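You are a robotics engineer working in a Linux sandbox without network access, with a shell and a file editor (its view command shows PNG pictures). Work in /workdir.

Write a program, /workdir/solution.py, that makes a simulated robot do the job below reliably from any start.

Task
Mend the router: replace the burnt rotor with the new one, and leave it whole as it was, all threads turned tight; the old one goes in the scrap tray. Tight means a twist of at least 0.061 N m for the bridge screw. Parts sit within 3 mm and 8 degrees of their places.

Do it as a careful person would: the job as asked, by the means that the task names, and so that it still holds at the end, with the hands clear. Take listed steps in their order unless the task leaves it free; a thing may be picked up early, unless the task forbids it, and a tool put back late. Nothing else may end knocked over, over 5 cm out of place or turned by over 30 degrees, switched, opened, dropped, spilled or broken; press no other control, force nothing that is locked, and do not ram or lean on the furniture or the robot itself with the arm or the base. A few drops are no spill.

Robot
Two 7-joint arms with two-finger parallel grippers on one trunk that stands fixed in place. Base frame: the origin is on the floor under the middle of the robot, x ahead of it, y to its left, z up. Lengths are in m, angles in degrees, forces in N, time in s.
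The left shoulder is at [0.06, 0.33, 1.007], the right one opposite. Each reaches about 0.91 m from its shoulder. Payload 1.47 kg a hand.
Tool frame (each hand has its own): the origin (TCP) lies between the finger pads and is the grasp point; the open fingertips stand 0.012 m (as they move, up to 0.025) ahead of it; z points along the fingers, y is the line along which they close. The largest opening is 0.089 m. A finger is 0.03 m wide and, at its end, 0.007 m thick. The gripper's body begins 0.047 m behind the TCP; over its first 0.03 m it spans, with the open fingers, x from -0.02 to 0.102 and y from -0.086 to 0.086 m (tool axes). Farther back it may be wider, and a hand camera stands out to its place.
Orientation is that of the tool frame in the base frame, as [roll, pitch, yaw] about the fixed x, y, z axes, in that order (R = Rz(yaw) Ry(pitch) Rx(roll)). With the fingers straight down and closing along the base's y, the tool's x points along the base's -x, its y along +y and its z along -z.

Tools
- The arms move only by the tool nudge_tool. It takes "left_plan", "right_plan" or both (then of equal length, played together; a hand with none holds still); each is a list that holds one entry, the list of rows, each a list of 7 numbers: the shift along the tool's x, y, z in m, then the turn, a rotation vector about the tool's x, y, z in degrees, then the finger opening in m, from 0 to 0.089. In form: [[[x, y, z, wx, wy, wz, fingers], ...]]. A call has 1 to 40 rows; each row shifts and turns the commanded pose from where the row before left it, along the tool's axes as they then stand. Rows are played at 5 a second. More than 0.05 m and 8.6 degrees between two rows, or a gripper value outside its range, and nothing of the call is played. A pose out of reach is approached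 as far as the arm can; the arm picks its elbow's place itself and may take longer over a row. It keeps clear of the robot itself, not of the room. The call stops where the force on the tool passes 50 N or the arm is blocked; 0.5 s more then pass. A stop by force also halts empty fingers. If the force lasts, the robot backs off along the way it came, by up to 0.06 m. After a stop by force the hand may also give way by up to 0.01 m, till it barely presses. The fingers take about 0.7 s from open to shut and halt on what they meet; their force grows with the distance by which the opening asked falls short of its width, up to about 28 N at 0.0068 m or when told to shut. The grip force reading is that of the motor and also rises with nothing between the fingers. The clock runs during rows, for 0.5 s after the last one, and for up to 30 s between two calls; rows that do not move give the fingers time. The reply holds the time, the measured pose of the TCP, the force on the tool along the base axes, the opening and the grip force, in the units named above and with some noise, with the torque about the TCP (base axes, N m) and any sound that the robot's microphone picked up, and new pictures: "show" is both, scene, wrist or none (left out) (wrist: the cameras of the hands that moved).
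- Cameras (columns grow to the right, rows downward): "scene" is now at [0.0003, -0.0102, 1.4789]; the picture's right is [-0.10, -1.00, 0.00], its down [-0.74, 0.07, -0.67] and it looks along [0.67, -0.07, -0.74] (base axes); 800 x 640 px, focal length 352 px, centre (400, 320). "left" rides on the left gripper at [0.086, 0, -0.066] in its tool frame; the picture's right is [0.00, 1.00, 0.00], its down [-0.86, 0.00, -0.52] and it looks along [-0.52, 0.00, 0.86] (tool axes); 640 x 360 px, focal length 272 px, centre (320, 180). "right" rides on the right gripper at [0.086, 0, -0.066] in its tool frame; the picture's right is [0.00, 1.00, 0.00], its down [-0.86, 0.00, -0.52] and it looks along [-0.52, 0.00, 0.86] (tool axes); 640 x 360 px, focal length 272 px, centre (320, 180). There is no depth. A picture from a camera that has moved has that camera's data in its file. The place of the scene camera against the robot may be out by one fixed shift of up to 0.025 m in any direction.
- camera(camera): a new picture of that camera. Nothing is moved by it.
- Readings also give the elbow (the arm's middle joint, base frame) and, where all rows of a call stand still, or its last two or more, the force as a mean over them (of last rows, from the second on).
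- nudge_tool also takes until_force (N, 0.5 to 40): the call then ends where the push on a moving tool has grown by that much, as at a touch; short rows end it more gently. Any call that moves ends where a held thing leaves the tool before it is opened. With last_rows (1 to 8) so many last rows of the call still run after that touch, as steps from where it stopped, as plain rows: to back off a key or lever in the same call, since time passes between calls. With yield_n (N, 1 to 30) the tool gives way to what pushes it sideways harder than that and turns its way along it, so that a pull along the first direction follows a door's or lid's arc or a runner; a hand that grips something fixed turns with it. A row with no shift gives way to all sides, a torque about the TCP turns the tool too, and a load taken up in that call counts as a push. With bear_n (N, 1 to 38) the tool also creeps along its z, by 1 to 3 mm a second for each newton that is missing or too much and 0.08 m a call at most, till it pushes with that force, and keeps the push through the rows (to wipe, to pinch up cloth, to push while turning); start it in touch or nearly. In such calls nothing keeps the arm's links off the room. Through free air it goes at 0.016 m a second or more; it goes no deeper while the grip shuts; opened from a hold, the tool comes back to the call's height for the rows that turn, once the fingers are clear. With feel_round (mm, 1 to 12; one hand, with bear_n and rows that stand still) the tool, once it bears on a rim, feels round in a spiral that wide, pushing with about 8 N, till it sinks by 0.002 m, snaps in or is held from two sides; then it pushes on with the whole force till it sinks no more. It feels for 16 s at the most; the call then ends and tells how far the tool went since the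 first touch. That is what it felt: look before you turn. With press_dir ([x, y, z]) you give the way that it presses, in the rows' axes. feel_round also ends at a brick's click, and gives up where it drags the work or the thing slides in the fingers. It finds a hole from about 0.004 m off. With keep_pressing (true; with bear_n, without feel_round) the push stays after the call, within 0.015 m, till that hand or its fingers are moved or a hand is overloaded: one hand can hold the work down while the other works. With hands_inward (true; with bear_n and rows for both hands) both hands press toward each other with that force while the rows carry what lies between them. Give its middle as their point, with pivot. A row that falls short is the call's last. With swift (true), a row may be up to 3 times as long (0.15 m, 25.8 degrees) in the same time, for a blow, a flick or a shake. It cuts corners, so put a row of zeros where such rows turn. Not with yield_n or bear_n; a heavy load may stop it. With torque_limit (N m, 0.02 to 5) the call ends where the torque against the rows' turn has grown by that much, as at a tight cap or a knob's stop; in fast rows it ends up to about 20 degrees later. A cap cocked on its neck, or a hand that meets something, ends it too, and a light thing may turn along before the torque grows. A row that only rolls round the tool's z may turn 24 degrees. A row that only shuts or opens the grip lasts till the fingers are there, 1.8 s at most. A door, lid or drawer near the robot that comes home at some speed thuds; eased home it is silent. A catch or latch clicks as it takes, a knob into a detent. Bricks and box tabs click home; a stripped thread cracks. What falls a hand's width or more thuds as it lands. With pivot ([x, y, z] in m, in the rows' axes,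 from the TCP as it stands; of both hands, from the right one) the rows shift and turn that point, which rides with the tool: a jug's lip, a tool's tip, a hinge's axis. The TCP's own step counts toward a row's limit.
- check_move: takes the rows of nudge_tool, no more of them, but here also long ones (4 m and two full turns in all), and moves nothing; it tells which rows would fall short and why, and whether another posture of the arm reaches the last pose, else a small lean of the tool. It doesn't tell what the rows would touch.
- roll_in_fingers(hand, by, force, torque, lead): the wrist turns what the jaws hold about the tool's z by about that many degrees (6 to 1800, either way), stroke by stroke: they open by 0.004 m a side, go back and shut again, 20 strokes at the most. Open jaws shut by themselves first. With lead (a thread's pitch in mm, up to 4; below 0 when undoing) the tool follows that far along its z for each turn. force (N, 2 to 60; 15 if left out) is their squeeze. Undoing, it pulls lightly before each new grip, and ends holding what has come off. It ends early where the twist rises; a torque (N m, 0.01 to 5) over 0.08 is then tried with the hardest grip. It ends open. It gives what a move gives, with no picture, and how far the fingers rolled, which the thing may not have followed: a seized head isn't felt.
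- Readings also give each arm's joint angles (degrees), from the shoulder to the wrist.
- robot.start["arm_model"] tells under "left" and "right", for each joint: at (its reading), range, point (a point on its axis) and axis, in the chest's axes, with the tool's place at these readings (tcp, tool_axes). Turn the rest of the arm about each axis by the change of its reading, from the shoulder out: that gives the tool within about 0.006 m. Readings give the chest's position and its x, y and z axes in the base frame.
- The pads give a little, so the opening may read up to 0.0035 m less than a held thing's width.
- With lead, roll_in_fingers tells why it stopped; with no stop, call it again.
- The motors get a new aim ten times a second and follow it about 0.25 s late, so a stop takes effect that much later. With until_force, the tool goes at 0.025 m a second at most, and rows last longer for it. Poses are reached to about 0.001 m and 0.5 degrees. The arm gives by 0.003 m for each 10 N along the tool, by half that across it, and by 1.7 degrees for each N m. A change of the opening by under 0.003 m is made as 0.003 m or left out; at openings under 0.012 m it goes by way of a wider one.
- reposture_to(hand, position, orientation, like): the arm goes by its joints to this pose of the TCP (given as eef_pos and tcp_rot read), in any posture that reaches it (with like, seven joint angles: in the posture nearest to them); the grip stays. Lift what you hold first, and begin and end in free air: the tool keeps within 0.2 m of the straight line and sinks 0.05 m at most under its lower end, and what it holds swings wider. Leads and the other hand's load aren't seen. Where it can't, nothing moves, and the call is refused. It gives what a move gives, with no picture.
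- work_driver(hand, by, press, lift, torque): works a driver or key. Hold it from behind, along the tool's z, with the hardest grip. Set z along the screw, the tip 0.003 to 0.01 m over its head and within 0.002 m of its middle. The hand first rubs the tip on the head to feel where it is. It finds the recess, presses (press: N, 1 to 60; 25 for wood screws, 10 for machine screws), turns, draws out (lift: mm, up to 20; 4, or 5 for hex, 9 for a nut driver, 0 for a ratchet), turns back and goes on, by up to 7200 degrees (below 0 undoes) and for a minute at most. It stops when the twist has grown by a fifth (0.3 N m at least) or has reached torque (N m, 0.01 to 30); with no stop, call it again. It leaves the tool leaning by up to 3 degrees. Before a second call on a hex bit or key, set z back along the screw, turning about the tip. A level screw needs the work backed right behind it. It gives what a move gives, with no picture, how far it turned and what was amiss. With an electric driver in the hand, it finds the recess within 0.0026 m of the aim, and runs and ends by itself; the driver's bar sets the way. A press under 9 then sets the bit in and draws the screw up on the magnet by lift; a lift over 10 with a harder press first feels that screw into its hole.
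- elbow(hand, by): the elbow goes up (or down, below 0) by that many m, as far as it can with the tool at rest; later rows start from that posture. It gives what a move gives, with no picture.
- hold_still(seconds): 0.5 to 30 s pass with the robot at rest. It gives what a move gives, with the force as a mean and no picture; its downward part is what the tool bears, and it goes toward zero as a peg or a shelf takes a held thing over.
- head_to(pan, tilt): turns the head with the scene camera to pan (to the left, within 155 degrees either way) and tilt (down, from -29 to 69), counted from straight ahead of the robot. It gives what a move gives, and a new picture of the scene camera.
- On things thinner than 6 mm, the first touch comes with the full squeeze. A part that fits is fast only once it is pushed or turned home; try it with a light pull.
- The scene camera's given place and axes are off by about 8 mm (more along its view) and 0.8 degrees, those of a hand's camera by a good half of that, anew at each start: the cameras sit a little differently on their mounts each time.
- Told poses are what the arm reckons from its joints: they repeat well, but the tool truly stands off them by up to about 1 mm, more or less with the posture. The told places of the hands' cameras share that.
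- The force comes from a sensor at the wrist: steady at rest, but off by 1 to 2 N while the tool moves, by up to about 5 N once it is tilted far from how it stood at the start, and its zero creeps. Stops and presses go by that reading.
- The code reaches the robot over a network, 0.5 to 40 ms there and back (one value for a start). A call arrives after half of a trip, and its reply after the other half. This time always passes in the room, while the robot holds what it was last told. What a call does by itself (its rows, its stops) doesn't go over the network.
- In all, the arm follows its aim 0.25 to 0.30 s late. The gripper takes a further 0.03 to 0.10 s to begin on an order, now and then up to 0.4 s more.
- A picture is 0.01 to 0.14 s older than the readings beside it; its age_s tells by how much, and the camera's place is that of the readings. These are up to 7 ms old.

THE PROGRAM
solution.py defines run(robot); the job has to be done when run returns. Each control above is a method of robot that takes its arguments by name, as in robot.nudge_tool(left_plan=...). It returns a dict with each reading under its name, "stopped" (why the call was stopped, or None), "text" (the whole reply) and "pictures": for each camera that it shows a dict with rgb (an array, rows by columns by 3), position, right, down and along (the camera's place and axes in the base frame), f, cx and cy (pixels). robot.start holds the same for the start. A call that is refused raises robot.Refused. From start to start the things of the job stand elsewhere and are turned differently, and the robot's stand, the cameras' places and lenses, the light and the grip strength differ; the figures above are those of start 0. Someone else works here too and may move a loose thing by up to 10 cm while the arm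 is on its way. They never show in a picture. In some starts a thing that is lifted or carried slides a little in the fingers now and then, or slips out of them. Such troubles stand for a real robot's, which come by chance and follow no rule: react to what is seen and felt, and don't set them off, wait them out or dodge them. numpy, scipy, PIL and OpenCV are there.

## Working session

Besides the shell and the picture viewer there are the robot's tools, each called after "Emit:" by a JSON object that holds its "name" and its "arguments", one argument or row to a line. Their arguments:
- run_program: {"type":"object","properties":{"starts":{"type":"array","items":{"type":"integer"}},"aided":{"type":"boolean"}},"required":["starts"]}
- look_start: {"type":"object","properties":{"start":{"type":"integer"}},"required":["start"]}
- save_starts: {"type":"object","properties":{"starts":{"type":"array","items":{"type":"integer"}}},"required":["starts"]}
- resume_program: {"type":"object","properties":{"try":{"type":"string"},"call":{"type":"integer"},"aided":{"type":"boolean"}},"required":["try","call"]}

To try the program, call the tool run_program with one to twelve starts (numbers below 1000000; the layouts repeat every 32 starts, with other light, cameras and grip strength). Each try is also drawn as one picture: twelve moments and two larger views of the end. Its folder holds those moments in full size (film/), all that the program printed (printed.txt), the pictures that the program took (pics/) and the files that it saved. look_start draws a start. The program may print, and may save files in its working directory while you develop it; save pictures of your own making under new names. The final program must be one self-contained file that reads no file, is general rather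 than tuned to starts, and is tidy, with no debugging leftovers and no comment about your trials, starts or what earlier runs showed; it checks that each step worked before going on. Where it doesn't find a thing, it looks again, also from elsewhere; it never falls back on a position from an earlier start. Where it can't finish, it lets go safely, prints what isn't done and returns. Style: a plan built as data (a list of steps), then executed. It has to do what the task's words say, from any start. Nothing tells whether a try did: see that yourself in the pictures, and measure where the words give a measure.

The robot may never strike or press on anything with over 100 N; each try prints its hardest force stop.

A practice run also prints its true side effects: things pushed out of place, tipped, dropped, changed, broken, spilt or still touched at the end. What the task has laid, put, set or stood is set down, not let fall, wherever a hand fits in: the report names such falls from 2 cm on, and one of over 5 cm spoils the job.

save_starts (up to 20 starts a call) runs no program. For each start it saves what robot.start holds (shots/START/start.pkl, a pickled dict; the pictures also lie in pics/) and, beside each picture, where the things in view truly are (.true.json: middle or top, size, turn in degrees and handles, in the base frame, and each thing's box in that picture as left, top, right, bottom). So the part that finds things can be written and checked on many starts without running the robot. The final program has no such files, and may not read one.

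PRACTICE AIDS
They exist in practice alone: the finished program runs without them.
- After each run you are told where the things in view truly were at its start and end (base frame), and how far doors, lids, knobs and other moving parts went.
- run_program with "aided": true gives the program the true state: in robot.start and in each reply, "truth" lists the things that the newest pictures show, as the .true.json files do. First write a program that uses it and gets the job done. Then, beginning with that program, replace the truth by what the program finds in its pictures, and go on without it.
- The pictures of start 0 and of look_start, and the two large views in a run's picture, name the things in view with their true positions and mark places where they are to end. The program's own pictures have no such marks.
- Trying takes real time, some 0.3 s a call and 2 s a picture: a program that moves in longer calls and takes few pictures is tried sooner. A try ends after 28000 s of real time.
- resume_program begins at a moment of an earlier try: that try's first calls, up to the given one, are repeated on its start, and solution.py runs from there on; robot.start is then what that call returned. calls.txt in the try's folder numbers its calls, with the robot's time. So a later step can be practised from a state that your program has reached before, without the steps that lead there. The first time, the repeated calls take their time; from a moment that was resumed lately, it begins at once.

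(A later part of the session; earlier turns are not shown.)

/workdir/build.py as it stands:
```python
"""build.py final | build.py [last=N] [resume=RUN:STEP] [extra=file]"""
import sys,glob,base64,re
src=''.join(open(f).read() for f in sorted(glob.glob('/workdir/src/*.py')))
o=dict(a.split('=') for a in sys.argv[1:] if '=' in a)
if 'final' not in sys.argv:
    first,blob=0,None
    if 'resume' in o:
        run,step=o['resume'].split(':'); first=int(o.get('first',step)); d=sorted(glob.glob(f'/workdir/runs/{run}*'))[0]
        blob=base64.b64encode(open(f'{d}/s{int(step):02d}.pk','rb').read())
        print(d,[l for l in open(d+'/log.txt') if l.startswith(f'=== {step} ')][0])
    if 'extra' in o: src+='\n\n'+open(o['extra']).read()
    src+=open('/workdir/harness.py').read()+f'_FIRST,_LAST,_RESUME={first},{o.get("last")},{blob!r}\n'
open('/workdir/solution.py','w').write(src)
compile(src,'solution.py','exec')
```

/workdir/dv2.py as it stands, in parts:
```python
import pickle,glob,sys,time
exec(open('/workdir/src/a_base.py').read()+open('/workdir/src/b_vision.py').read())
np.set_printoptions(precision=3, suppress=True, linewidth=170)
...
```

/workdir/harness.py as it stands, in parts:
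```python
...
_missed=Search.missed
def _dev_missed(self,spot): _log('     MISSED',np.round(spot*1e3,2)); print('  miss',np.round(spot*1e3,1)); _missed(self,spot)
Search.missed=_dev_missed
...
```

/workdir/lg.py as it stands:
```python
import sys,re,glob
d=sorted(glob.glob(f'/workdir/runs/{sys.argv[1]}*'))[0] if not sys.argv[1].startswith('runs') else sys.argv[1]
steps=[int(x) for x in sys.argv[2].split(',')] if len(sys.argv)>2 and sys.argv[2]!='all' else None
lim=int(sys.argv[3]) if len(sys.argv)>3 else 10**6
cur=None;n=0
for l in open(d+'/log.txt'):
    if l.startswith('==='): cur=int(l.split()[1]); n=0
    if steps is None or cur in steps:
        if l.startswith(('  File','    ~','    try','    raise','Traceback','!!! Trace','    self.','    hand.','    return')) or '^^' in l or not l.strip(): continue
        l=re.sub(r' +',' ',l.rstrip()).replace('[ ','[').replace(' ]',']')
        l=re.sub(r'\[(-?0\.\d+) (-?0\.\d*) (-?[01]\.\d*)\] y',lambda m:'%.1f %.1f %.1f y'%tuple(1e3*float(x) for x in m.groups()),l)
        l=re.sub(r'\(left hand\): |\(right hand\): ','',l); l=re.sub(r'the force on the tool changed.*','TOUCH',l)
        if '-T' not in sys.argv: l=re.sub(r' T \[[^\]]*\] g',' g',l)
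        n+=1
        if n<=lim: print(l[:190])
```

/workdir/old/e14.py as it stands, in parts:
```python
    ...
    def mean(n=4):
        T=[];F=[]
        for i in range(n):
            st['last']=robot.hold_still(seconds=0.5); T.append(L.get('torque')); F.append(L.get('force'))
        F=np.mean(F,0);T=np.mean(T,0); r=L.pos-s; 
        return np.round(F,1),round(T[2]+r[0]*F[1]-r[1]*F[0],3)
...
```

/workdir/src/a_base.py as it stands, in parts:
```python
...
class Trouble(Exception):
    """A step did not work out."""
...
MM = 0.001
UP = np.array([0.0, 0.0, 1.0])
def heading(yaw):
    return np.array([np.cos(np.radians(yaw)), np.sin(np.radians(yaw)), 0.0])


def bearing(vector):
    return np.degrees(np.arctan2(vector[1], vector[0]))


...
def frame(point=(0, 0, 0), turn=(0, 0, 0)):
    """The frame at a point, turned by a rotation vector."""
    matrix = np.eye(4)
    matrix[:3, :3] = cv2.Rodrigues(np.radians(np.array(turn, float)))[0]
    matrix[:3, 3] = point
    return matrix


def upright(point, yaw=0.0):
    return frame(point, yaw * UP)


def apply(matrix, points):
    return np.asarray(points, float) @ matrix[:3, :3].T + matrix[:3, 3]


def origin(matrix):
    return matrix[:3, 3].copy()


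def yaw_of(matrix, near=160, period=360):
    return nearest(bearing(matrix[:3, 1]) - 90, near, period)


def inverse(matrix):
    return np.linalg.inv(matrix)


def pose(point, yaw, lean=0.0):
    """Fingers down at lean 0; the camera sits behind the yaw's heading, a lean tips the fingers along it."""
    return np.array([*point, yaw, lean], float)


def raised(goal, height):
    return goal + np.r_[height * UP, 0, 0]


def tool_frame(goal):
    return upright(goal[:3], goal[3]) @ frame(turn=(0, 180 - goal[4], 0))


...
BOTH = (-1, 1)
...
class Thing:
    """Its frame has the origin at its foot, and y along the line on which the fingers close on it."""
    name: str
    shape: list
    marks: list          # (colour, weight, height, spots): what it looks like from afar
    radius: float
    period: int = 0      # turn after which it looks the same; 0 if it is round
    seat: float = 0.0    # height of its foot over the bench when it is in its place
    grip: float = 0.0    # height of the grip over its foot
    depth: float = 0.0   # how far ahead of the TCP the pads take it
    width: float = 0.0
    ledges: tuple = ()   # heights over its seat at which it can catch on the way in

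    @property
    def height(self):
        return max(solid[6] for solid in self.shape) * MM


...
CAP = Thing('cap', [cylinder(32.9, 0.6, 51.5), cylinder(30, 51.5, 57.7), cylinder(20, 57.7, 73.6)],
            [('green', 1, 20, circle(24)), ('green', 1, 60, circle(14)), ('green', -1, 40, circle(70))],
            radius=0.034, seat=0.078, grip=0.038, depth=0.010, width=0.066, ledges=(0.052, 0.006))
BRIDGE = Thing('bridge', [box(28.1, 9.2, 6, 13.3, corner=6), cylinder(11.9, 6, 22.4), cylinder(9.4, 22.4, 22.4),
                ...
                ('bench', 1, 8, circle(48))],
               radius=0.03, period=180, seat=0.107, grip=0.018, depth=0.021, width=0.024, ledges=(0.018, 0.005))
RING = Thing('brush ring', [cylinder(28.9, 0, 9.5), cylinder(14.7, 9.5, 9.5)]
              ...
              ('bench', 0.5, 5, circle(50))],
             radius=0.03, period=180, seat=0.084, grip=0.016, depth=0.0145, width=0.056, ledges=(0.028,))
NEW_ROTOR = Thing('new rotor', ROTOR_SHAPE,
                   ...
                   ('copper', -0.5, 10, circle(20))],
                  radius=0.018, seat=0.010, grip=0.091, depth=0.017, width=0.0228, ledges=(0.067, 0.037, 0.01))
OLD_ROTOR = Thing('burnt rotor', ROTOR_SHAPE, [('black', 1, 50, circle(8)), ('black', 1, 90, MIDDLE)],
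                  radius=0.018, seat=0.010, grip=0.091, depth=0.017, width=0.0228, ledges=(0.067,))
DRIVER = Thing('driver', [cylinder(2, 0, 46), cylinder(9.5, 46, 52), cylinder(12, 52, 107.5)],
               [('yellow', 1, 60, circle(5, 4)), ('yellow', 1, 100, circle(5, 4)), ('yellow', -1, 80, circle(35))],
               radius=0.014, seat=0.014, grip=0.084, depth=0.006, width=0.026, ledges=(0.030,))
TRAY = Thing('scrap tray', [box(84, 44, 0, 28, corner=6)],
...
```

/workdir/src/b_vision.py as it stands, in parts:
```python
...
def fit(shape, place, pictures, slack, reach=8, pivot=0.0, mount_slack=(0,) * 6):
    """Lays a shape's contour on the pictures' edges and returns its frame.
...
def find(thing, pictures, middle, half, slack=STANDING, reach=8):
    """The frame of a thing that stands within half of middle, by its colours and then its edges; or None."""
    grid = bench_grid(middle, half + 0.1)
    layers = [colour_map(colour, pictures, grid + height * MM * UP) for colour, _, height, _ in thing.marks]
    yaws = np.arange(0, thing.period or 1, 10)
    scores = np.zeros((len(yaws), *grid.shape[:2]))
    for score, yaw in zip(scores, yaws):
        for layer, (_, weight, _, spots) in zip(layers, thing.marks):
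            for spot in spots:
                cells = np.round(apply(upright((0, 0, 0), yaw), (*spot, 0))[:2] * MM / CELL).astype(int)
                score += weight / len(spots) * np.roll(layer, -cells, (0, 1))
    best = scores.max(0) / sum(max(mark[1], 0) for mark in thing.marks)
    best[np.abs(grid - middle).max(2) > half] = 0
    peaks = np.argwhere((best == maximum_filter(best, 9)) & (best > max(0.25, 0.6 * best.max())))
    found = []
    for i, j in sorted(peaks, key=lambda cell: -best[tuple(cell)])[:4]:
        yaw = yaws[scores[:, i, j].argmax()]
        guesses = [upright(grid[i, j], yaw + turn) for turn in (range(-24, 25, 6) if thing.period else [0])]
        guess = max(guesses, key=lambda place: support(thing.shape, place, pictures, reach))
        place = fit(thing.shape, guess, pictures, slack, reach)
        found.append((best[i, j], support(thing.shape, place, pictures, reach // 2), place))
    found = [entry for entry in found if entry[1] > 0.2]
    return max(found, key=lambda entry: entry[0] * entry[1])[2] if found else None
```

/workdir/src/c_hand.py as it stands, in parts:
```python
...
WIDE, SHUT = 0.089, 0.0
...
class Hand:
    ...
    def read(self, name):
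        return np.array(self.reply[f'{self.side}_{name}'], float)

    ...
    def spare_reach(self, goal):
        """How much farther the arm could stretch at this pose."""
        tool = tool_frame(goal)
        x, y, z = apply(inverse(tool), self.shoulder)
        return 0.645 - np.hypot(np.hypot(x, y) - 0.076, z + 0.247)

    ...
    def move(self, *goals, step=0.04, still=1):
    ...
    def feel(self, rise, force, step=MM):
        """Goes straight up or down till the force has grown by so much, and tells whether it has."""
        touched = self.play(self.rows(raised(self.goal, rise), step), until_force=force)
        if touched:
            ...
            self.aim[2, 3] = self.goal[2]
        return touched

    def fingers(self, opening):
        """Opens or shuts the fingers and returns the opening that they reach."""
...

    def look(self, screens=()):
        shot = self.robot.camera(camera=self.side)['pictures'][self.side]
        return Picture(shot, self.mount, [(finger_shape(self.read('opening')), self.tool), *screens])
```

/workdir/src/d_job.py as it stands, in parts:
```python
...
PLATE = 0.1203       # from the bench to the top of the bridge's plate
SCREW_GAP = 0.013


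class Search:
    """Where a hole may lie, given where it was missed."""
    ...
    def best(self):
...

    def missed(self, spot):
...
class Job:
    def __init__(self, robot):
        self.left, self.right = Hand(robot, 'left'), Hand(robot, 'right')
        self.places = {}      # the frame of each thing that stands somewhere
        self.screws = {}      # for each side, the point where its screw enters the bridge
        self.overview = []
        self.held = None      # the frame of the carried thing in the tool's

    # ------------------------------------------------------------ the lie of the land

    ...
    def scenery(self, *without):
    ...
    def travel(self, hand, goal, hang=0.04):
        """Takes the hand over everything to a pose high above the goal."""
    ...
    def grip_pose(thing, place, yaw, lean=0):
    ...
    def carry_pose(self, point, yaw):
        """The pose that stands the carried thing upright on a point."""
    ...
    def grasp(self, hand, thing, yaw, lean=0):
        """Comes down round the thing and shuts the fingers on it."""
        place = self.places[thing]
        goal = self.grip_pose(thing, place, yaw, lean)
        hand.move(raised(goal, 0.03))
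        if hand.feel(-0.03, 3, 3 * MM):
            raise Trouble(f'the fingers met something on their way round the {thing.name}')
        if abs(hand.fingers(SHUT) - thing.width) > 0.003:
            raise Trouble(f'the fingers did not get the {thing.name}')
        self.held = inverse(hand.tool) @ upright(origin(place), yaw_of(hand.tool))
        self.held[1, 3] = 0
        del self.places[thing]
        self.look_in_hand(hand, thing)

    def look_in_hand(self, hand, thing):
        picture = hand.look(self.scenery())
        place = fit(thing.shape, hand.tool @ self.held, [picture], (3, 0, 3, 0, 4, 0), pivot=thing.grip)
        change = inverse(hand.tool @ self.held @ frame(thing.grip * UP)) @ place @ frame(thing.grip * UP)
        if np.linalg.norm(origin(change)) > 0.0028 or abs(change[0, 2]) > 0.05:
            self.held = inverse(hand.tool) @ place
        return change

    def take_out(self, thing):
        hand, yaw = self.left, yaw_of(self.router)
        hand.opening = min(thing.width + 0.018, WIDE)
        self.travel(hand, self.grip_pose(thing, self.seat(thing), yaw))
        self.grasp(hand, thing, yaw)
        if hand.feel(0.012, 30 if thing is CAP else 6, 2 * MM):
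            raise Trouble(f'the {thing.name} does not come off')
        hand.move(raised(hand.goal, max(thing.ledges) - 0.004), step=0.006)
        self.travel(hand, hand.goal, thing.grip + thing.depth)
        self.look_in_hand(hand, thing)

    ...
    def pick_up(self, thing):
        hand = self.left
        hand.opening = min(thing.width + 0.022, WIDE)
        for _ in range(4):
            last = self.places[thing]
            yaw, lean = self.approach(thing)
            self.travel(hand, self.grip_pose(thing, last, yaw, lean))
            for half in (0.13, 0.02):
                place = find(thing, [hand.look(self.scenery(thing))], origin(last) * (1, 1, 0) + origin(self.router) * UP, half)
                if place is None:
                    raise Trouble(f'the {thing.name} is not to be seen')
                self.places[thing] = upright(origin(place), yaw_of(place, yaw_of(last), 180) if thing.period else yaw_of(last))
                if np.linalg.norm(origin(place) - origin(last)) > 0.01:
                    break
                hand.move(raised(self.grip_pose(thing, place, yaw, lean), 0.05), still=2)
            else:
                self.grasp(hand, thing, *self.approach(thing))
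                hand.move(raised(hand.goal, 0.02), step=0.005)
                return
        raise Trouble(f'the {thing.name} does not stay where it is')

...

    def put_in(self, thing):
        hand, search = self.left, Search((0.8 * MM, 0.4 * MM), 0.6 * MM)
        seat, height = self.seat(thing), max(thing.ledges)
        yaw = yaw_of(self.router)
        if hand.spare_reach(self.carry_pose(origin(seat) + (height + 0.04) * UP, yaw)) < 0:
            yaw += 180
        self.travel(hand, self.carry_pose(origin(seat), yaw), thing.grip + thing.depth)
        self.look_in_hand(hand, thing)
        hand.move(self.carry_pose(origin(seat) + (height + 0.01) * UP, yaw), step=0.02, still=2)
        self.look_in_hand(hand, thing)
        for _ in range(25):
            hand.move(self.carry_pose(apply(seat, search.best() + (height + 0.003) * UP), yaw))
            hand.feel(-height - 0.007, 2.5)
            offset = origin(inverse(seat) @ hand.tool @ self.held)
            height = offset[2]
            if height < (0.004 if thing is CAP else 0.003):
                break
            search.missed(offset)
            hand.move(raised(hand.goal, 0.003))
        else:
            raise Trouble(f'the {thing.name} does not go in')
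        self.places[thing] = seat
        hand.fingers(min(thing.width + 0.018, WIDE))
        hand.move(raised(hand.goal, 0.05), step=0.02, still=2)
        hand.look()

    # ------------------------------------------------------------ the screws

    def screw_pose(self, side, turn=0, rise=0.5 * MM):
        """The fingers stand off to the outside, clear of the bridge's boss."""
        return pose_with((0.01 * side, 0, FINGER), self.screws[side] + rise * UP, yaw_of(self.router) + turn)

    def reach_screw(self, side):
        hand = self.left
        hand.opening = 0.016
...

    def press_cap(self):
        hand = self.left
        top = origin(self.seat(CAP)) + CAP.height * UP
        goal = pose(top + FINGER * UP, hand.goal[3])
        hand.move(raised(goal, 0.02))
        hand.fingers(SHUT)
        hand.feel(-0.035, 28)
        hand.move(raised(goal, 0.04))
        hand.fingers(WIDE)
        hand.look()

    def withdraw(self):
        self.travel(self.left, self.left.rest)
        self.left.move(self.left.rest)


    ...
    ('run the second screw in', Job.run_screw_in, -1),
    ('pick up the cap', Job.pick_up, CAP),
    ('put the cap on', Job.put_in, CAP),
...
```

View /workdir/v/a.jpg

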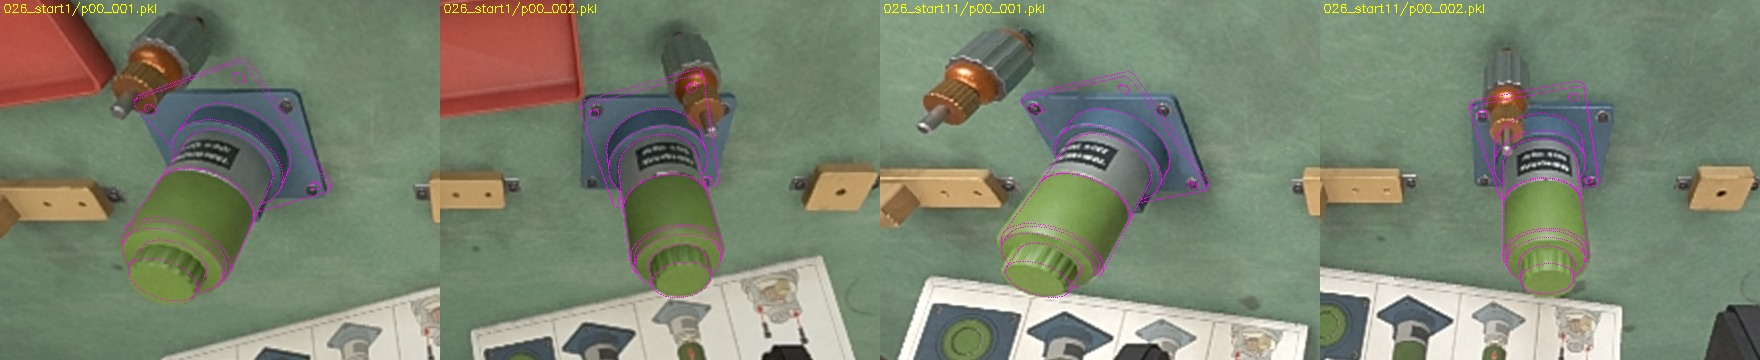

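```bash
cd /workdir && python - <<'E'
import re
def sub(f,a,b):
    s=open(f).read(); assert s.count(a)==1,(f,a,s.count(a)); open(f,'w').write(s.replace(a,b))
V='src/b_vision.py'; J='src/d_job.py'; A='src/a_base.py'
sub(V,"""        yaw = yaws[scores[:, i, j].argmax()]
        guesses = [upright(grid[i, j], yaw + turn) for turn in (range(-24, 25, 6) if thing.period else [0])]
""","""        guesses = [upright(grid[i, j], yaw) for yaw in yaws]
""")
sub(V,"yaws = np.arange(0, thing.period or 1, 10)","yaws = np.arange(0, thing.period or 1, 7.5)")
sub(A,"    ledges: tuple = ()   # heights over its seat at which it can catch on the way in\n",
"    entry: float = 0.0   # height over its seat from which on it can catch\n    guided: float = 0.0  # height over its seat under which it is guided, and may be pushed\n")
sub(A,"ledges=(0.052, 0.006))","entry=0.052, guided=0.02)")
sub(A,"ledges=(0.018, 0.005))","entry=0.018)")
sub(A,"ledges=(0.028,))","entry=0.028, guided=0.0255)")
sub(A,"ledges=(0.067, 0.037, 0.01))","entry=0.074, guided=0.06)")
sub(A,"ledges=(0.067,))","entry=0.074)")
sub(A,"grip=0.084, depth=0.006, width=0.026, ledges=(0.030,))","grip=0.084, depth=0.008, width=0.026, entry=0.032, guided=0.02)")
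sub(J,"30 if thing is CAP else 6, 2 * MM","30 if thing is CAP else 12, 2 * MM")
sub(J,"max(thing.ledges) - 0.004","thing.entry - 0.004")
s=open(J).read()
i,j=s.index("    def put_in(self, thing):"),s.index("    # ------------------------------------------------------------ the screws")
s=s[:i]+'''    def put_in(self, thing):
        hand, seat, yaw = self.left, self.seat(thing), yaw_of(self.router)
        if hand.spare_reach(self.carry_pose(origin(seat) + (thing.entry + 0.04) * UP, yaw)) < 0:
            yaw += 180
        self.travel(hand, self.carry_pose(origin(seat), yaw), thing.grip + thing.depth)
        self.look_in_hand(hand, thing)
        self.lower_in(hand, thing, seat, yaw)
        hand.look()

    def lower_in(self, hand, thing, seat, yaw):
        """Feels the way into the seat by light touches, pushing harder only where the part is guided."""
        search, level = Search((1.0 * MM, 0.6 * MM), 0.6 * MM), thing.entry + 0.003
        seat = upright(origin(seat), yaw)
        hand.move(self.carry_pose(origin(seat) + (level + 0.008) * UP, yaw), step=0.02)
        for _ in range(30):
            hand.move(self.carry_pose(apply(seat, search.best() + (level + 0.003) * UP), yaw))
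            hand.feel(-level - 0.008, 2)
            if 0.003 < self.offset(hand, seat)[2] < thing.guided:
                hand.feel(-self.offset(hand, seat)[2] - 0.005, 7)
            offset = self.offset(hand, seat)
            if offset[2] < 0.003:
                self.places[thing] = seat
                hand.fingers(min(thing.width + 0.018, WIDE))
                return hand.move(raised(hand.goal, 0.05), step=0.02, still=2)
            search.missed(offset)
            level = min(level, offset[2])
            hand.move(raised(hand.goal, 0.003))
        raise Trouble(f'the {thing.name} does not go in')

    def offset(self, hand, place):
        """Where the foot of the carried thing is in a frame."""
        return origin(inverse(place) @ hand.tool @ self.held)

'''+s[j:]
i=s.index("    def press_cap(self):")
s=s[:i]+'''    # ------------------------------------------------------------ the driver

    def head(self, side):
        """The frame on top of a screw's head, with the yaw of the hand that holds the driver."""
        return upright(self.screws[side] + HEAD * UP, bearing(origin(self.router) - self.right.shoulder) - 180)

    def take_driver(self):
        hand, place = self.right, self.places[DRIVER]
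        self.withdraw(self.left)
        yaw = yaw_of(self.head(1), -160)
        stands = [(self.head(side), yaw + SWING * i) for side in BOTH for i in BOTH] + [(place @ frame(0.15 * UP), yaw)]
        lean = next((lean for lean in range(-20, -60, -5)
                     if all(hand.spare_reach(self.grip_pose(DRIVER, *stand, lean)) > 0.01 for stand in stands)), -60)
        hand.opening = 0.046
        self.travel(hand, self.grip_pose(DRIVER, place, yaw, lean))
        hand.look()
        self.grasp(hand, DRIVER, yaw, lean)
        self.rack = hand.tool @ self.held
        if hand.feel(DRIVER.entry + 0.005, 8, 3 * MM):
            raise Trouble('the driver does not come out of its rack')

    def sight_driver(self):
        """The hand that holds the driver can't see its tip, so the other hand's camera looks from the side."""
        head = self.head(1)
        yaw = yaw_of(head, -160)
        self.travel(self.right, self.carry_pose(origin(head), yaw), DRIVER.grip + DRIVER.depth)
        self.left.opening = WIDE
        self.left.move(pose(origin(head) + 0.07 * UP - 0.15 * heading(yaw + 90), yaw + 450, 25), still=2)
        picture = self.left.look(self.scenery())
        place = fit(DRIVER.shape, self.right.tool @ self.held, [picture], (4, 0, 4, 0, 3, 0), pivot=DRIVER.grip)
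        self.held = inverse(self.right.tool) @ place
        self.left.move(self.left.rest)

    def peck(self, head, spot, turn):
        """Sets the driver's tip down at a spot of a screw's head and returns where it comes to rest."""
        hand, yaw = self.right, yaw_of(head, -160) + turn
        above = self.carry_pose(apply(head, (*spot[:2], 0.003)), yaw)
        hand.move(raised(hand.goal, max(above[2] - hand.goal[2], 0)), above, step=0.01)
        if not hand.feel(-0.009, 2, 0.7 * MM):
            raise Trouble('the driver did not meet the screw')
        return self.offset(hand, head)

    def enter_socket(self, head):
        """Pecks till the tip sinks into the socket's mouth, and turns it there till it drops in."""
        hand, search = self.right, Search((0.9 * MM, 0.7 * MM), 0.55 * MM)
        for _ in range(40):
            tip = self.peck(head, search.best(), SWING)
            if tip[2] < -0.6 * MM:
                for turn in range(SWING, SWING - 61, -12):
                    hand.move(self.carry_pose(apply(head, tip - 0.5 * MM * UP), yaw_of(head, -160) + turn), still=0)
                    hand.feel(-0.004, 3, 0.7 * MM)
                    if self.offset(hand, head)[2] < -2.2 * MM:
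                        return turn
            search.missed(tip)
        raise Trouble('the driver does not find the socket')

    def twist(self):
        return np.mean([self.right.pause()[2] for _ in range(3)])

    def tighten(self, side):
        hand, head = self.right, self.head(side) @ frame(self.aside)
        yaw = yaw_of(head, -160)
        hand.move(self.carry_pose(origin(head) + 0.012 * UP, hand.goal[3]), self.carry_pose(origin(head) + 0.012 * UP, yaw + SWING))
        slack = self.twist()
        head = head @ frame(self.peck(head @ frame(0.002 * UP), (0, 0.0025), SWING)[2] * UP + 0.002 * UP)
        for _ in range(12):
            entered = self.enter_socket(head)
            tip = self.offset(hand, head)
            head = head @ frame(tip * (1, 1, 0))
            self.aside = origin(inverse(self.head(side)) @ head)
            for turn in range(entered - 4, -SWING - 1, -4):
                hand.move(self.carry_pose(origin(head) + (tip[2] - 0.5 * MM) * UP, yaw + turn))
                if hand.read('torque')[2] - slack > TIGHT - 0.02 and self.twist() - slack > TIGHT:
                    hand.move(self.carry_pose(origin(head) + tip[2] * UP, yaw + turn + 8))
                    return hand.move(raised(hand.goal, 0.015), step=0.003)
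            hand.move(self.carry_pose(origin(head) + tip[2] * UP, yaw + turn + 8))
        raise Trouble('the screw does not get tight')

    def return_driver(self):
        hand, yaw = self.right, yaw_of(self.rack, -160)
        self.travel(hand, self.carry_pose(origin(self.rack), yaw), DRIVER.grip + DRIVER.depth)
        self.lower_in(hand, DRIVER, self.rack, yaw)
        hand.look()
        self.withdraw(hand)

'''+s[i:]
s=s.replace('''    def withdraw(self):
        self.travel(self.left, self.left.rest)
        self.left.move(self.left.rest)
''','''    def withdraw(self, hand=None):
        hand = hand or self.left
        self.travel(hand, hand.rest)
        hand.move(hand.rest)
''')
s=s.replace("""    ('pick up the cap',""","""    ('take the driver', Job.take_driver),
    ('look at the driver', Job.sight_driver),
    ('tighten the first screw', Job.tighten, 1),
    ('tighten the second screw', Job.tighten, -1),
    ('put the driver back', Job.return_driver),
    ('pick up the cap',""")
s=s.replace("SCREW_GAP = 0.013\n","HEAD = 0.0047        # from there to the top of a screw that is home\nSCREW_GAP = 0.013\nSWING = 48           # how far the driver is turned to either side\nTIGHT = 0.1          # N m\n")
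s=s.replace("        self.held = None      # the frame of the carried thing in the tool's\n","        self.held = None      # the frame of the carried thing in the tool's\n        self.aside = np.zeros(3)\n")
s=s.replace("""        del self.places[thing]
        self.look_in_hand(hand, thing)
""","""        del self.places[thing]
""")
s=s.replace("if np.linalg.norm(origin(change)) > 0.0028 or abs(change[0, 2]) > 0.05:","if np.linalg.norm(origin(change)) > 0.0035 or abs(change[0, 2]) > 0.07:")
s=s.replace("for half in (0.13, 0.02):","for half in (0.13, 0.02)[:1 if thing is CAP else 2]:")
open(J,'w').write(s)
sub('src/c_hand.py',"    def look(self, screens=()):",'''    def pause(self):
        """Holds still for a moment and returns the torque."""
        self.reply = self.robot.hold_still(seconds=0.5)
        return self.read('torque')

    def look(self, screens=()):''')
sub('harness.py'," print('  miss',np.round(spot*1e3,1));","")
E
python build.py resume=026_start3:21 last=26
```

```text
/workdir/runs/026_start3 === 21 pick up the cap (call 285, t 843)
```

```bash
cd /workdir && sed -n '283,287p' runs/026_start3/calls.txt | cut -c1-150; head -3 runs/026_start3/calls.txt | cut -c1-150
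```

```text
283 822.0 s nudge_tool
284 832.3 s nudge_tool
285 842.9 s nudge_tool
286 846.1 s nudge_tool
287 846.1 s camera
1 3.0 s nudge_tool
2 4.6 s nudge_tool
3 4.6 s camera
```

Emit:
{"name": "resume_program", "arguments": {
  "try": "026_start3",
  "call": 285,
  "aided": true
}}

```text
start 3: the program ran to its end; ended at 1221 s after 249 calls; force stops 0; side effects: rt driver is still touched; picture: runs/027_start3/film.png
truly, at the start (base frame, m): new rotor middle [0.762, 0.309, 0.8], turned -72.0 degrees; router cap middle [0.699, 0.144, 0.856], turned -81.0 degrees; scrap tray inside top [0.576, -0.153, 0.744], turned -77.0 degrees
truly, at the end (base frame, m): new rotor middle [0.699, 0.144, 0.81], turned 155.0 degrees; brush ring middle [0.699, 0.144, 0.835], turned -80.0 degrees; bearing bridge middle [0.699, 0.144, 0.858], turned -81.0 degrees; bridge screw middle [0.695, 0.167, 0.854], turned 104.0 degrees; router cap middle [0.554, 0.224, 0.778], turned -81.0 degrees; burnt rotor middle [0.568, -0.14, 0.762], turned -168.0 degrees; scrap tray inside top [0.576, -0.153, 0.744], turned -77.0 degrees; hex screwdriver middle [0.704, 0.122, 0.919], turned -14.0 degrees; scrap tray middle [0.576, -0.153, 0.754], turned -77.0 degrees; leaflet middle [1.055, 0.124, 0.873], turned -64.0 degrees
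!!! step 24 tighten the second screw t 1220.8 Trouble('the driver does not find the socket')
Could not tighten the second screw: the driver does not find the socket.
end: t 1220.8 calls 534 pictures 2
```

```bash
cd /workdir && python lg.py 027 21,22 | cut -c1-150; python lg.py 027 23 -T 2>/dev/null | head -0; python lg.py 027 23 1000 -T | grep -v "peck.move" | cut -c1-160 | head -90
```

```text
=== 21 take the driver (call 285, t 0)
 286 850.0 travel.move l n32 300.3 379.4 949.2 y0 l0 e [0.3 -0.6 0.] F [0.1 0. -0.3] g 0.0133
 287 851.6 withdraw.move l n5 299.8 378.8 1080.3 y0 l0 e [-0.2 -1.2 0.3] F [-0.2 -0.2 0.1] g 0.0133
 288 859.6 travel.move r n37 776.5 -70.0 948.9 y-143 l-50 e [0. 0.3 -0.3] F [0.9 0.7 0.] g 0.0455
 T brush ring [(0.699, 0.144, 0.835, -80.0, 0)]
 T bearing bridge [(0.699, 0.144, 0.858, -81.0, 0)]
 T bridge screw [(0.695, 0.167, 0.854, 130.0, 0), (0.702, 0.121, 0.854, 121.0, 0)]
 picture p21_001.pkl
 290 860.9 grasp.move r n3 776.5 -70.5 872.4 y-143 l-50 e [0. -0.2 0.2] F [0.9 0.4 -0.2] g 0.0455
 291 863.4 grasp.feel r n10 776.8 -70.4 842.1 y-143 l-50 e [0.3 -0.1 -0.1] F [0.8 0.6 -0.4] g 0.0455
 292 865.0 grasp.fingers r n4 776.7 -70.1 842.1 y-143 l-50 e [0.2 0.2 -0.1] F [0.6 0.9 0.2] g 0.0248
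 T hex screwdriver [(0.783, -0.066, 0.808, -81.0, 1)]
 293 868.2 take_driver.feel r n13 777.1 -70.4 879.3 y-143 l-50 e [0.6 -0.1 0.1] F [0.9 0.8 -1.] g 0.0248
 T hex screwdriver [(0.783, -0.066, 0.845, -81.0, 0)]
=== 22 look at the driver (call 293, t 868)
 294 871.4 travel.move r n13 689.8 162.8 1001.0 y-143 l-50 e [-0.2 0.2 -0.2] F [1.1 0.6 -0.6] g 0.0248
 T hex screwdriver [(0.696, 0.167, 0.967, -81.0, 1)]
 295 880.0 sight_driver.move l n40 565.3 297.9 953.9 y307 l25 e [-40. 11.3 19.2] F [0.2 0. -0.4] g 0.0886
 T hex screwdriver [(0.696, 0.167, 0.967, -81.0, 0)]
 296 882.1 sight_driver.move l n8 605.5 285.5 935.0 y307 l25 e [0.2 -1.1 0.3] F [0.4 -0.2 -1.1] g 0.0886
 T burnt rotor [(0.568, -0.14, 0.762, -168.0, 90)]
 picture p22_002.pkl
 298 890.8 sight_driver.move l n40 339.5 367.3 1061.2 y0 l0 e [39.5 -12.7 -18.8] F [-0.3 -0.4 -0.2] g 0.0886
 T hex screwdriver [(0.696, 0.167, 0.967, -80.0, 0)]
 299 892.8 sight_driver.move l n7 300.0 379.4 1080.0 y0 l0 e [0. -0.6 0.] F [-0.5 -0.2 -0.2] g 0.0886
=== 23 tighten the first screw (call 299, t 893)
 300 895.1 tighten.move r n8 694.9 160.0 965.0 y-95 l-50 e [0.8 -0.3 -0.5] F [1.4 0.3 -0.4] T [-0.03 0.14 0.16] g 0.0245
 T hex screwdriver [(0.696, 0.167, 0.931, -32.0, 0)]
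 T hex screwdriver [(0.695, 0.167, 0.931, -32.0, 0)]
 T hex screwdriver [(0.697, 0.165, 0.924, -32.0, 0)]
 305 902.2 peck.feel r n13 695.7 158.1 953.3 y-95 l-50 e [0.1 -0.2 3.8] F [1.6 0.2 0.8] T [-0.01 0.13 0.17] g 0.0245 12 TOUCH
 T hex screwdriver [(0.697, 0.165, 0.919, -32.0, 0)]
 T hex screwdriver [(0.695, 0.167, 0.922, -32.0, 0)]
 307 905.7 peck.feel r n13 694.1 159.9 952.6 y-95 l-50 e [-0. -0.4 5.3] F [0.9 0.2 0.3] T [-0.06 0.14 0.12] g 0.0245 9 TOUCH
 T hex screwdriver [(0.695, 0.167, 0.918, -32.0, 0)]
 308 906.4 enter_socket.move r n1 694.1 159.9 952.5 y-95 l-50 e [-0.1 0.1 0.4] F [1.2 0.1 0.3] T [-0.05 0.15 0.15] g 0.0245
 309 907.9 enter_socket.feel r n6 693.9 159.6 952.2 y-95 l-50 e [-0.3 -0.2 4.1] F [1.4 0.6 0.4] T [-0.03 0.14 0.15] g 0.0245 5 TOUCH
 310 908.9 enter_socket.move r n2 692.7 159.3 952.2 y-107 l-50 e [-0.3 -0.8 0.1] F [1.3 1.1 0.4] T [0.06 0.16 0.16] g 0.0245
 T hex screwdriver [(0.695, 0.166, 0.918, -44.0, 0)]
 311 910.8 enter_socket.feel r n6 692.5 159.7 950.2 y-107 l-50 e [-0.5 -0.4 2.1] F [1.6 1. 1.1] T [0.01 0.12 0.14] g 0.0245 6 TOUCH
 T hex screwdriver [(0.695, 0.167, 0.916, -44.0, 0)]
 312 911.9 tighten.move r n2 692.1 160.1 950.2 y-111 l-50 e [-0.1 0. 0.5] F [1.8 0.9 0.3] T [0.03 0.05 0.1] g 0.0245
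 T hex screwdriver [(0.695, 0.167, 0.916, -49.0, 0)]
 313 912.9 tighten.move r n2 691.7 160.2 950.2 y-115 l-50 e [-0.1 -0. 0.5] F [1.1 0.7 0.5] T [-0.05 0.14 0.09] g 0.0245
 T hex screwdriver [(0.695, 0.167, 0.916, -52.0, 0)]
 314 913.8 tighten.move r n2 691.4 160.4 950.2 y-119 l-50 e [-0. -0. 0.5] F [1.2 0.5 0.1] T [0. 0.11 0.1] g 0.0245
 T hex screwdriver [(0.695, 0.167, 0.916, -56.0, 0)]
 315 914.8 tighten.move r n2 690.8 160.5 950.3 y-123 l-50 e [-0.3 -0.1 0.6] F [-0.2 1.3 0.] T [0.03 0.15 0.16] g 0.0245
 T hex screwdriver [(0.695, 0.167, 0.916, -60.0, 0)]
 316 915.8 tighten.move r n2 690.4 160.8 950.3 y-127 l-50 e [-0.4 -0.1 0.6] F [0.3 0.7 -0.4] T [-0.04 0.06 0.26] g 0.0245
 T bridge screw [(0.695, 0.167, 0.854, 128.0, 0), (0.702, 0.121, 0.854, 121.0, 0)]
 T hex screwdriver [(0.695, 0.167, 0.916, -62.0, 0)]
 T hex screwdriver [(0.695, 0.166, 0.916, -62.0, 0)]
 320 919.8 tighten.move r n2 690.1 160.9 950.2 y-131 l-50 e [-0.3 -0.2 0.5] F [-1.2 2.3 0.1] T [0.03 0.15 0.24] g 0.0241
 T bridge screw [(0.695, 0.167, 0.854, 125.0, 0), (0.702, 0.121, 0.854, 121.0, 0)]
 T hex screwdriver [(0.695, 0.166, 0.916, -65.0, 0)]
 321 920.8 tighten.move r n2 689.5 161.2 950.3 y-135 l-50 e [-0.6 -0.2 0.6] F [-1.3 2.7 -0.1] T [0.02 0.16 0.3] g 0.0241
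 T bridge screw [(0.695, 0.167, 0.854, 122.0, 0), (0.702, 0.121, 0.854, 121.0, 0)]
 T hex screwdriver [(0.695, 0.166, 0.916, -69.0, 0)]
 T bridge screw [(0.695, 0.167, 0.854, 121.0, 0), (0.702, 0.121, 0.854, 121.0, 0)]
 325 924.8 tighten.move r n2 689.1 161.7 950.3 y-139 l-50 e [-0.8 -0. 0.6] F [-3. 1.4 -0.3] T [-0.03 0.2 0.29] g 0.0241
 T bridge screw [(0.695, 0.167, 0.854, 118.0, 0), (0.702, 0.121, 0.854, 121.0, 0)]
 T hex screwdriver [(0.695, 0.167, 0.916, -72.0, 0)]
 T hex screwdriver [(0.695, 0.166, 0.916, -72.0, 0)]
 329 928.8 tighten.move r n2 689.0 162.1 950.2 y-143 l-50 e [-0.6 0.1 0.5] F [-2.1 2.1 -0.8] T [-0.01 0.15 0.34] g 0.0241
 T bridge screw [(0.695, 0.167, 0.854, 115.0, 0), (0.702, 0.121, 0.854, 121.0, 0)]
 T hex screwdriver [(0.695, 0.167, 0.916, -76.0, 0)]
 T bridge screw [(0.695, 0.167, 0.854, 114.0, 0), (0.702, 0.121, 0.854, 121.0, 0)]
 333 932.9 tighten.move r n2 688.5 162.4 950.1 y-147 l-50 e [-0.9 0. 0.4] F [-2.4 1.6 -1.1] T [0.01 0.21 0.38] g 0.0241
 T bridge screw [(0.695, 0.167, 0.854, 111.0, 0), (0.702, 0.121, 0.854, 121.0, 0)]
 T hex screwdriver [(0.695, 0.167, 0.916, -79.0, 0)]
 T hex screwdriver [(0.695, 0.166, 0.916, -79.0, 0)]
 337 936.9 tighten.move r n2 688.1 163.2 950.0 y-151 l-50 e [-1.1 0.5 0.3] F [-2.8 1.9 -1.] T [-0.08 0.24 0.36] g 0.0241
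 T bridge screw [(0.695, 0.167, 0.854, 108.0, 0), (0.702, 0.121, 0.854, 121.0, 0)]
 T hex screwdriver [(0.695, 0.167, 0.916, -83.0, 0)]
 T bridge screw [(0.695, 0.167, 0.854, 107.0, 0), (0.702, 0.121, 0.854, 121.0, 0)]
 T hex screwdriver [(0.695, 0.166, 0.916, -83.0, 0)]
 341 940.9 tighten.move r n2 688.1 163.6 950.0 y-155 l-50 e [-0.9 0.5 0.3] F [-2.6 2.2 -1.2] T [-0.07 0.12 0.35] g 0.0241
 T bridge screw [(0.695, 0.167, 0.854, 104.0, 0), (0.702, 0.121, 0.854, 121.0, 0)]
 T hex screwdriver [(0.695, 0.166, 0.916, -86.0, 0)]
 T bridge screw [(0.695, 0.167, 0.854, 104.0, 0), (0.702, 0.121, 0.854, 122.0, 0)]
 345 944.9 tighten.move r n2 688.9 162.4 950.2 y-147 l-50 e [-0.5 0. -0.] F [-2.1 2.2 -1.2] T [0.1 0.32 0.] g 0.0241
 T hex screwdriver [(0.696, 0.166, 0.916, -79.0, 1)]
 346 946.7 tighten.move r n6 689.6 161.7 965.2 y-147 l-50 e [0.2 -0.7 -0.] F [0.9 0.7 -0.5] T [-0.05 0.09 -0.01] g 0.0241
 T hex screwdriver [(0.696, 0.165, 0.931, -79.0, 0)]
```

```bash
cd /workdir && python lg.py 027 24 1000 | grep -v "peck.move" | cut -c1-130 | head -42; python lg.py 027 24 1000 | grep MISSED | tr '\n' ' ' | sed 's/MISSED//g'
cat > t.py <<'E'
import re,glob,numpy as np
rows=[]
for f in glob.glob('runs/026*/log.txt'):
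    prev=None
    for l in open(f):
        m=re.search(r'\.move +l .*y(-?\d+) l(-?\d+) .*F \[([^\]]*)\] T \[([^\]]*)\]',l)
        if m and int(m[2])==0:
            v=np.r_[[float(x) for x in (m[3]+' '+m[4]).split()]]
            if prev is not None and prev[0]==m[1] and np.abs(v-prev[1])[:3].max()<1: rows.append(v-prev[1])
            prev=(m[1],v)
        elif ' F [' in l: prev=None
R=np.array(rows); print(len(R),R.std(0)); print(np.round(np.corrcoef(R.T),2))
print(np.polyfit(R[:,1],R[:,3],1),np.polyfit(R[:,0],R[:,4],1))
E
python t.py
```

```text
=== 24 tighten the second screw (call 346, t 947)
 347 949.3 tighten.move r n10 700.9 113.1 965.8 y-95 l-50 e [0.1 -1.3 0.4] F [1.6 -0.1 -0.3] g 0.0241
 T hex screwdriver [(0.702, 0.121, 0.932, -27.0, 0)]
 T hex screwdriver [(0.703, 0.119, 0.924, -27.0, 0)]
 352 956.5 peck.feel r n13 702.5 111.5 953.5 y-95 l-50 e [0.2 -0.9 4.1] F [1.6 0.1 0.9] g 0.0241 12 TOUCH
 T hex screwdriver [(0.703, 0.119, 0.919, -27.0, 0)]
 T hex screwdriver [(0.702, 0.122, 0.922, -27.0, 0)]
 354 959.9 peck.feel r n13 701.1 114.4 952.9 y-95 l-50 e [0.3 0. 5.4] F [1.5 -0.3 0.5] g 0.0241 9 TOUCH
 T hex screwdriver [(0.702, 0.122, 0.919, -27.0, 0)]
 355 960.6 enter_socket.move r n1 701.1 114.4 952.9 y-95 l-50 e [0.2 -0.1 0.5] F [1.5 -0.2 0.4] g 0.0241
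 356 962.3 enter_socket.feel r n6 701.1 113.9 952.4 y-95 l-50 e [0.2 -0.6 4.] F [1.6 -0.2 0.2] g 0.0241 6 TOUCH
 T hex screwdriver [(0.702, 0.121, 0.918, -27.0, 0)]
 357 963.3 enter_socket.move r n2 699.8 114.4 952.5 y-107 l-50 e [0.1 -0.3 0.1] F [0.6 -1. 0.2] g 0.0241
 T hex screwdriver [(0.702, 0.121, 0.918, -39.0, 0)]
 358 965.0 enter_socket.feel r n6 699.5 114.2 952.3 y-107 l-50 e [-0.2 -0.5 3.9] F [1.4 -0.3 0.4] g 0.0241 6 TOUCH
 359 965.9 enter_socket.move r n2 698.3 114.6 952.5 y-119 l-50 e [-0.3 -0.6 0.1] F [1.1 0.4 -0.3] g 0.0241
 T hex screwdriver [(0.702, 0.121, 0.918, -51.0, 0)]
 360 967.5 enter_socket.feel r n6 698.5 114.7 952.2 y-119 l-50 e [-0.1 -0.5 3.8] F [1.1 0.5 0.7] g 0.0241 5 TOUCH
 361 968.5 enter_socket.move r n2 697.2 115.8 951.6 y-131 l-50 e [-0.4 -0.1 -0.8] F [-0.3 0.8 -1.] g 0.0241
 T hex screwdriver [(0.702, 0.121, 0.917, -63.0, 0)]
 362 970.4 enter_socket.feel r n6 697.0 115.8 951.5 y-131 l-50 e [-0.6 -0.1 3.1] F [0.2 0.7 -0.1] g 0.0241 6 TOUCH
 363 971.3 enter_socket.move r n2 696.0 117.0 951.8 y-143 l-50 e [-0.8 0.2 -0.6] F [-1.6 1.1 -1.4] g 0.0241
 T bridge screw [(0.695, 0.167, 0.854, 104.0, 0), (0.702, 0.121, 0.854, 117.0, 0)]
 T hex screwdriver [(0.702, 0.121, 0.917, -74.0, 0)]
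 364 973.1 enter_socket.feel r n6 696.3 116.9 951.8 y-143 l-50 e [-0.5 0.1 3.4] F [0. 1. -0.8] g 0.0241 6 TOUCH
 T bridge screw [(0.695, 0.167, 0.854, 104.0, 0), (0.702, 0.121, 0.854, 116.0, 0)]
 T hex screwdriver [(0.703, 0.121, 0.917, -74.0, 1)]
 365 974.1 enter_socket.move r n2 694.9 118.5 951.8 y-155 l-50 e [-1.2 0.6 -0.6] F [-1.7 0.6 -1.9] g 0.0241
 T bridge screw [(0.695, 0.167, 0.854, 104.0, 0), (0.702, 0.121, 0.854, 105.0, 0)]
 T hex screwdriver [(0.702, 0.121, 0.917, -86.0, 0)]
 366 975.7 enter_socket.feel r n6 694.8 118.5 951.7 y-155 l-50 e [-1.3 0.6 3.3] F [-1.4 0.5 -0.7] g 0.0241 5 TOUCH
 MISSED [-0.16 -0.04 -0.61]
 T bridge screw [(0.695, 0.167, 0.854, 104.0, 0), (0.702, 0.121, 0.854, 104.0, 0)]
 T hex screwdriver [(0.702, 0.121, 0.921, -27.0, 0)]
 368 980.3 peck.feel r n13 700.9 114.3 952.7 y-95 l-50 e [0.6 0.3 5.2] F [1.9 0. -0.1] g 0.0241 7 TOUCH
 T hex screwdriver [(0.702, 0.122, 0.918, -27.0, 0)]
 369 981.0 enter_socket.move r n1 700.8 114.4 953.0 y-95 l-50 e [-0.1 0.3 0.8] F [1.7 0.2 0.] g 0.0241
 T hex screwdriver [(0.702, 0.122, 0.919, -27.0, 0)]
 370 982.7 enter_socket.feel r n6 701.1 114.0 952.3 y-95 l-50 e [0.2 -0.1 4.1] F [2. 0.4 1.] g 0.0241 6 TOUCH
 T hex screwdriver [(0.702, 0.121, 0.918, -27.0, 0)]
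 371 983.7 enter_socket.move r n2 699.9 114.3 952.5 y-107 l-50 e [0.2 -0. 0.3] F [0.4 0.2 0.3] g 0.0241
 T hex screwdriver [(0.702, 0.121, 0.918, -38.0, 0)]
  [-0.16 -0.04 -0.61]   [0.13 0.28 -0.83]   [-0.12 0.29 -1.12]   [-0.26 -0.02 -0.92]   [-2.22 0.04 0.28]   [-2.14 -0.03 0.58]   [-2.38 0.34 0.19]   [-2.28 0.14 0.29]   [-1.86 0.01 0.28]   [-2.12 0.02 0.49]   [-1.99 0.49 0.18]   [-2.57 -0.27 0.39]   [-2.55 -0.09 0.18]   [-2.45 -0.29 0.38]   [-2.39 -0.21 0.38]   [-2.03 -0.23 0.38]   [-1.79 -0.41 0.28]   [-1.17 0.26 0.28]   [-1.31 0.24 0.28]   [-1.83 -0.63 0.38]   [-2.47 -0.15 0.28]   [-2.27 -0.55 0.38]   [-2.51 -0.37 0.28]   [-2.31 -0.77 0.48]   [-2.25 -0.69 0.18]   [-2.05 -0.59 0.28]   [-2.24 -0.77 0.31]   [-2.42 -0.7 0.3]   [-2.53 -0.86 0.2]   [-2.41 -1.2 0.4]   [-2.65 -1.02 0.3]   [-2.35 -1.12 0.3]   [-2.72 -1.42 0.21]   [-2.9 -1.16 0.41]   [-2.88 -1.3 0.11]   [-2.54 -1.38 0.2]   [-2.44 -1.08 0.3]   [-2.78 -1.2 0.5]   [-2.96 -0.94 0.1]   [-2.78 -0.7 0.2]   [-2.54 -0.88 0.2]   [-2.64 -0.68 0.2]   [-2.52 -0.52 0.5]   [-2.44 -0.58 0.2] 245 [0.27445027 0.24881761 0.27931791 0.03632057 0.04043866 0.00631876]
[[ 1.   -0.01 -0.07 -0.01  0.94 -0.03]
 [-0.01  1.    0.07 -0.92  0.05 -0.02]
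 [-0.07  0.07  1.   -0.1  -0.06 -0.06]
 [-0.01 -0.92 -0.1   1.   -0.01  0.03]
 [ 0.94  0.05 -0.06 -0.01  1.    0.02]
 [-0.03 -0.02 -0.06  0.03  0.02  1.  ]]
[-0.13475738  0.00147905] [0.13800578 0.00034446]
```

```bash
cd /workdir && cat > t.py <<'E'
exec(open('dv2.py').read())
import re
f=glob.glob('runs/027*/log.txt')[0]
scr=None;n=0
for l in open(f):
    if 'T bridge screw' in l: scr=re.findall(r', (-?\d+)\.0, \d+\)',l)
    m=re.search(r'^ *(\d+) .* (\S+) +r n.*y(-?\d+) l(-?\d+) .*F \[([^\]]*)\] T \[([^\]]*)\]',l)
    if m and 294<=int(m[1])<=368:
        F=np.array(m[5].split(),float);T=np.array(m[6].split(),float)
        tool=tool_frame(pose((0,0,0),float(m[3]),float(m[4])));z=tool[:3,2]
        P=0.008*z-0.084*UP; out=[]
        for lev in (0.135,0.15,0.17):
            u=-lev*z-P; out.append((T+np.cross(-P,F))@u/u[2])
        print(m[1],m[2][:12],m[3],np.round(out,3),F,'prev',scr)
E
python t.py
```

```text
294 travel.move -143 [-0.003 -0.004 -0.005] [ 1.1  0.6 -0.6] prev ['130', '121']
300 tighten.move -95 [ 0.007 -0.    -0.009] [ 1.4  0.3 -0.4] prev ['130', '121']
304 peck.move -95 [ 0.001 -0.008 -0.019] [ 1.6  0.3 -0.1] prev ['130', '121']
305 peck.feel -95 [ 0.012  0.004 -0.005] [1.6 0.2 0.8] prev ['130', '121']
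306 peck.move -95 [0.022 0.014 0.005] [ 1.5  0.2 -0.3] prev ['130', '121']
307 peck.feel -95 [-0.007 -0.013 -0.021] [0.9 0.2 0.3] prev ['130', '121']
308 enter_socket -95 [ 0.001 -0.006 -0.015] [1.2 0.1 0.3] prev ['130', '121']
309 enter_socket -95 [-0.002 -0.009 -0.018] [1.4 0.6 0.4] prev ['130', '121']
310 enter_socket -107 [ 0.008  0.001 -0.008] [1.3 1.1 0.4] prev ['130', '121']
311 enter_socket -107 [ 0.006 -0.001 -0.009] [1.6 1.  1.1] prev ['130', '121']
312 tighten.move -111 [-0.003 -0.008 -0.014] [1.8 0.9 0.3] prev ['130', '121']
313 tighten.move -115 [-0.01  -0.015 -0.021] [1.1 0.7 0.5] prev ['130', '121']
314 tighten.move -119 [ 0.    -0.005 -0.011] [1.2 0.5 0.1] prev ['130', '121']
315 tighten.move -123 [0.115 0.113 0.111] [-0.2  1.3  0. ] prev ['130', '121']
316 tighten.move -127 [0.254 0.254 0.254] [ 0.3  0.7 -0.4] prev ['130', '121']
320 tighten.move -131 [0.276 0.279 0.282] [-1.2  2.3  0.1] prev ['128', '121']
321 tighten.move -135 [0.36  0.364 0.368] [-1.3  2.7 -0.1] prev ['125', '121']
325 tighten.move -139 [0.372 0.377 0.382] [-3.   1.4 -0.3] prev ['121', '121']
329 tighten.move -143 [0.434 0.439 0.446] [-2.1  2.1 -0.8] prev ['118', '121']
333 tighten.move -147 [0.434 0.438 0.442] [-2.4  1.6 -1.1] prev ['114', '121']
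337 tighten.move -151 [0.48  0.487 0.495] [-2.8  1.9 -1. ] prev ['111', '121']
341 tighten.move -155 [0.511 0.519 0.529] [-2.6  2.2 -1.2] prev ['107', '121']
345 tighten.move -147 [-0.013 -0.013 -0.013] [-2.1  2.2 -1.2] prev ['104', '122']
346 tighten.move -147 [-0.01 -0.01 -0.01] [ 0.9  0.7 -0.5] prev ['104', '122']
347 tighten.move -95 [ 0.002 -0.007 -0.018] [ 1.6 -0.1 -0.3] prev ['104', '122']
351 peck.move -95 [ 0.013  0.005 -0.004] [ 1.5  0.2 -0.1] prev ['104', '122']
352 peck.feel -95 [ 0.001 -0.007 -0.016] [1.6 0.1 0.9] prev ['104', '122']
353 peck.move -95 [ 0.    -0.008 -0.018] [ 1.5  0.3 -0.3] prev ['104', '122']
354 peck.feel -95 [0.018 0.01  0.001] [ 1.5 -0.3  0.5] prev ['104', '122']
355 enter_socket -95 [0.022 0.014 0.004] [ 1.5 -0.2  0.4] prev ['104', '122']
356 enter_socket -95 [ 0.013  0.005 -0.004] [ 1.6 -0.2  0.2] prev ['104', '122']
357 enter_socket -107 [ 0.    -0.009 -0.02 ] [ 0.6 -1.   0.2] prev ['104', '122']
358 enter_socket -107 [-0.001 -0.008 -0.017] [ 1.4 -0.3  0.4] prev ['104', '122']
359 enter_socket -119 [-0.008 -0.013 -0.018] [ 1.1  0.4 -0.3] prev ['104', '122']
360 enter_socket -119 [-0.007 -0.012 -0.018] [1.1 0.5 0.7] prev ['104', '122']
361 enter_socket -131 [-0.003 -0.007 -0.011] [-0.3  0.8 -1. ] prev ['104', '122']
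362 enter_socket -131 [ 0.    -0.002 -0.004] [ 0.2  0.7 -0.1] prev ['104', '122']
363 enter_socket -143 [0.249 0.249 0.249] [-1.6  1.1 -1.4] prev ['104', '122']
364 enter_socket -143 [0.089 0.089 0.088] [ 0.   1.  -0.8] prev ['104', '117']
365 enter_socket -155 [0.352 0.352 0.352] [-1.7  0.6 -1.9] prev ['104', '116']
366 enter_socket -155 [0.163 0.165 0.167] [-1.4  0.5 -0.7] prev ['104', '105']
367 peck.move -95 [-0.003 -0.011 -0.022] [1.6 0.2 0. ] prev ['104', '105']
368 peck.feel -95 [-0.009 -0.018 -0.03 ] [ 1.9  0.  -0.1] prev ['104', '104']
```

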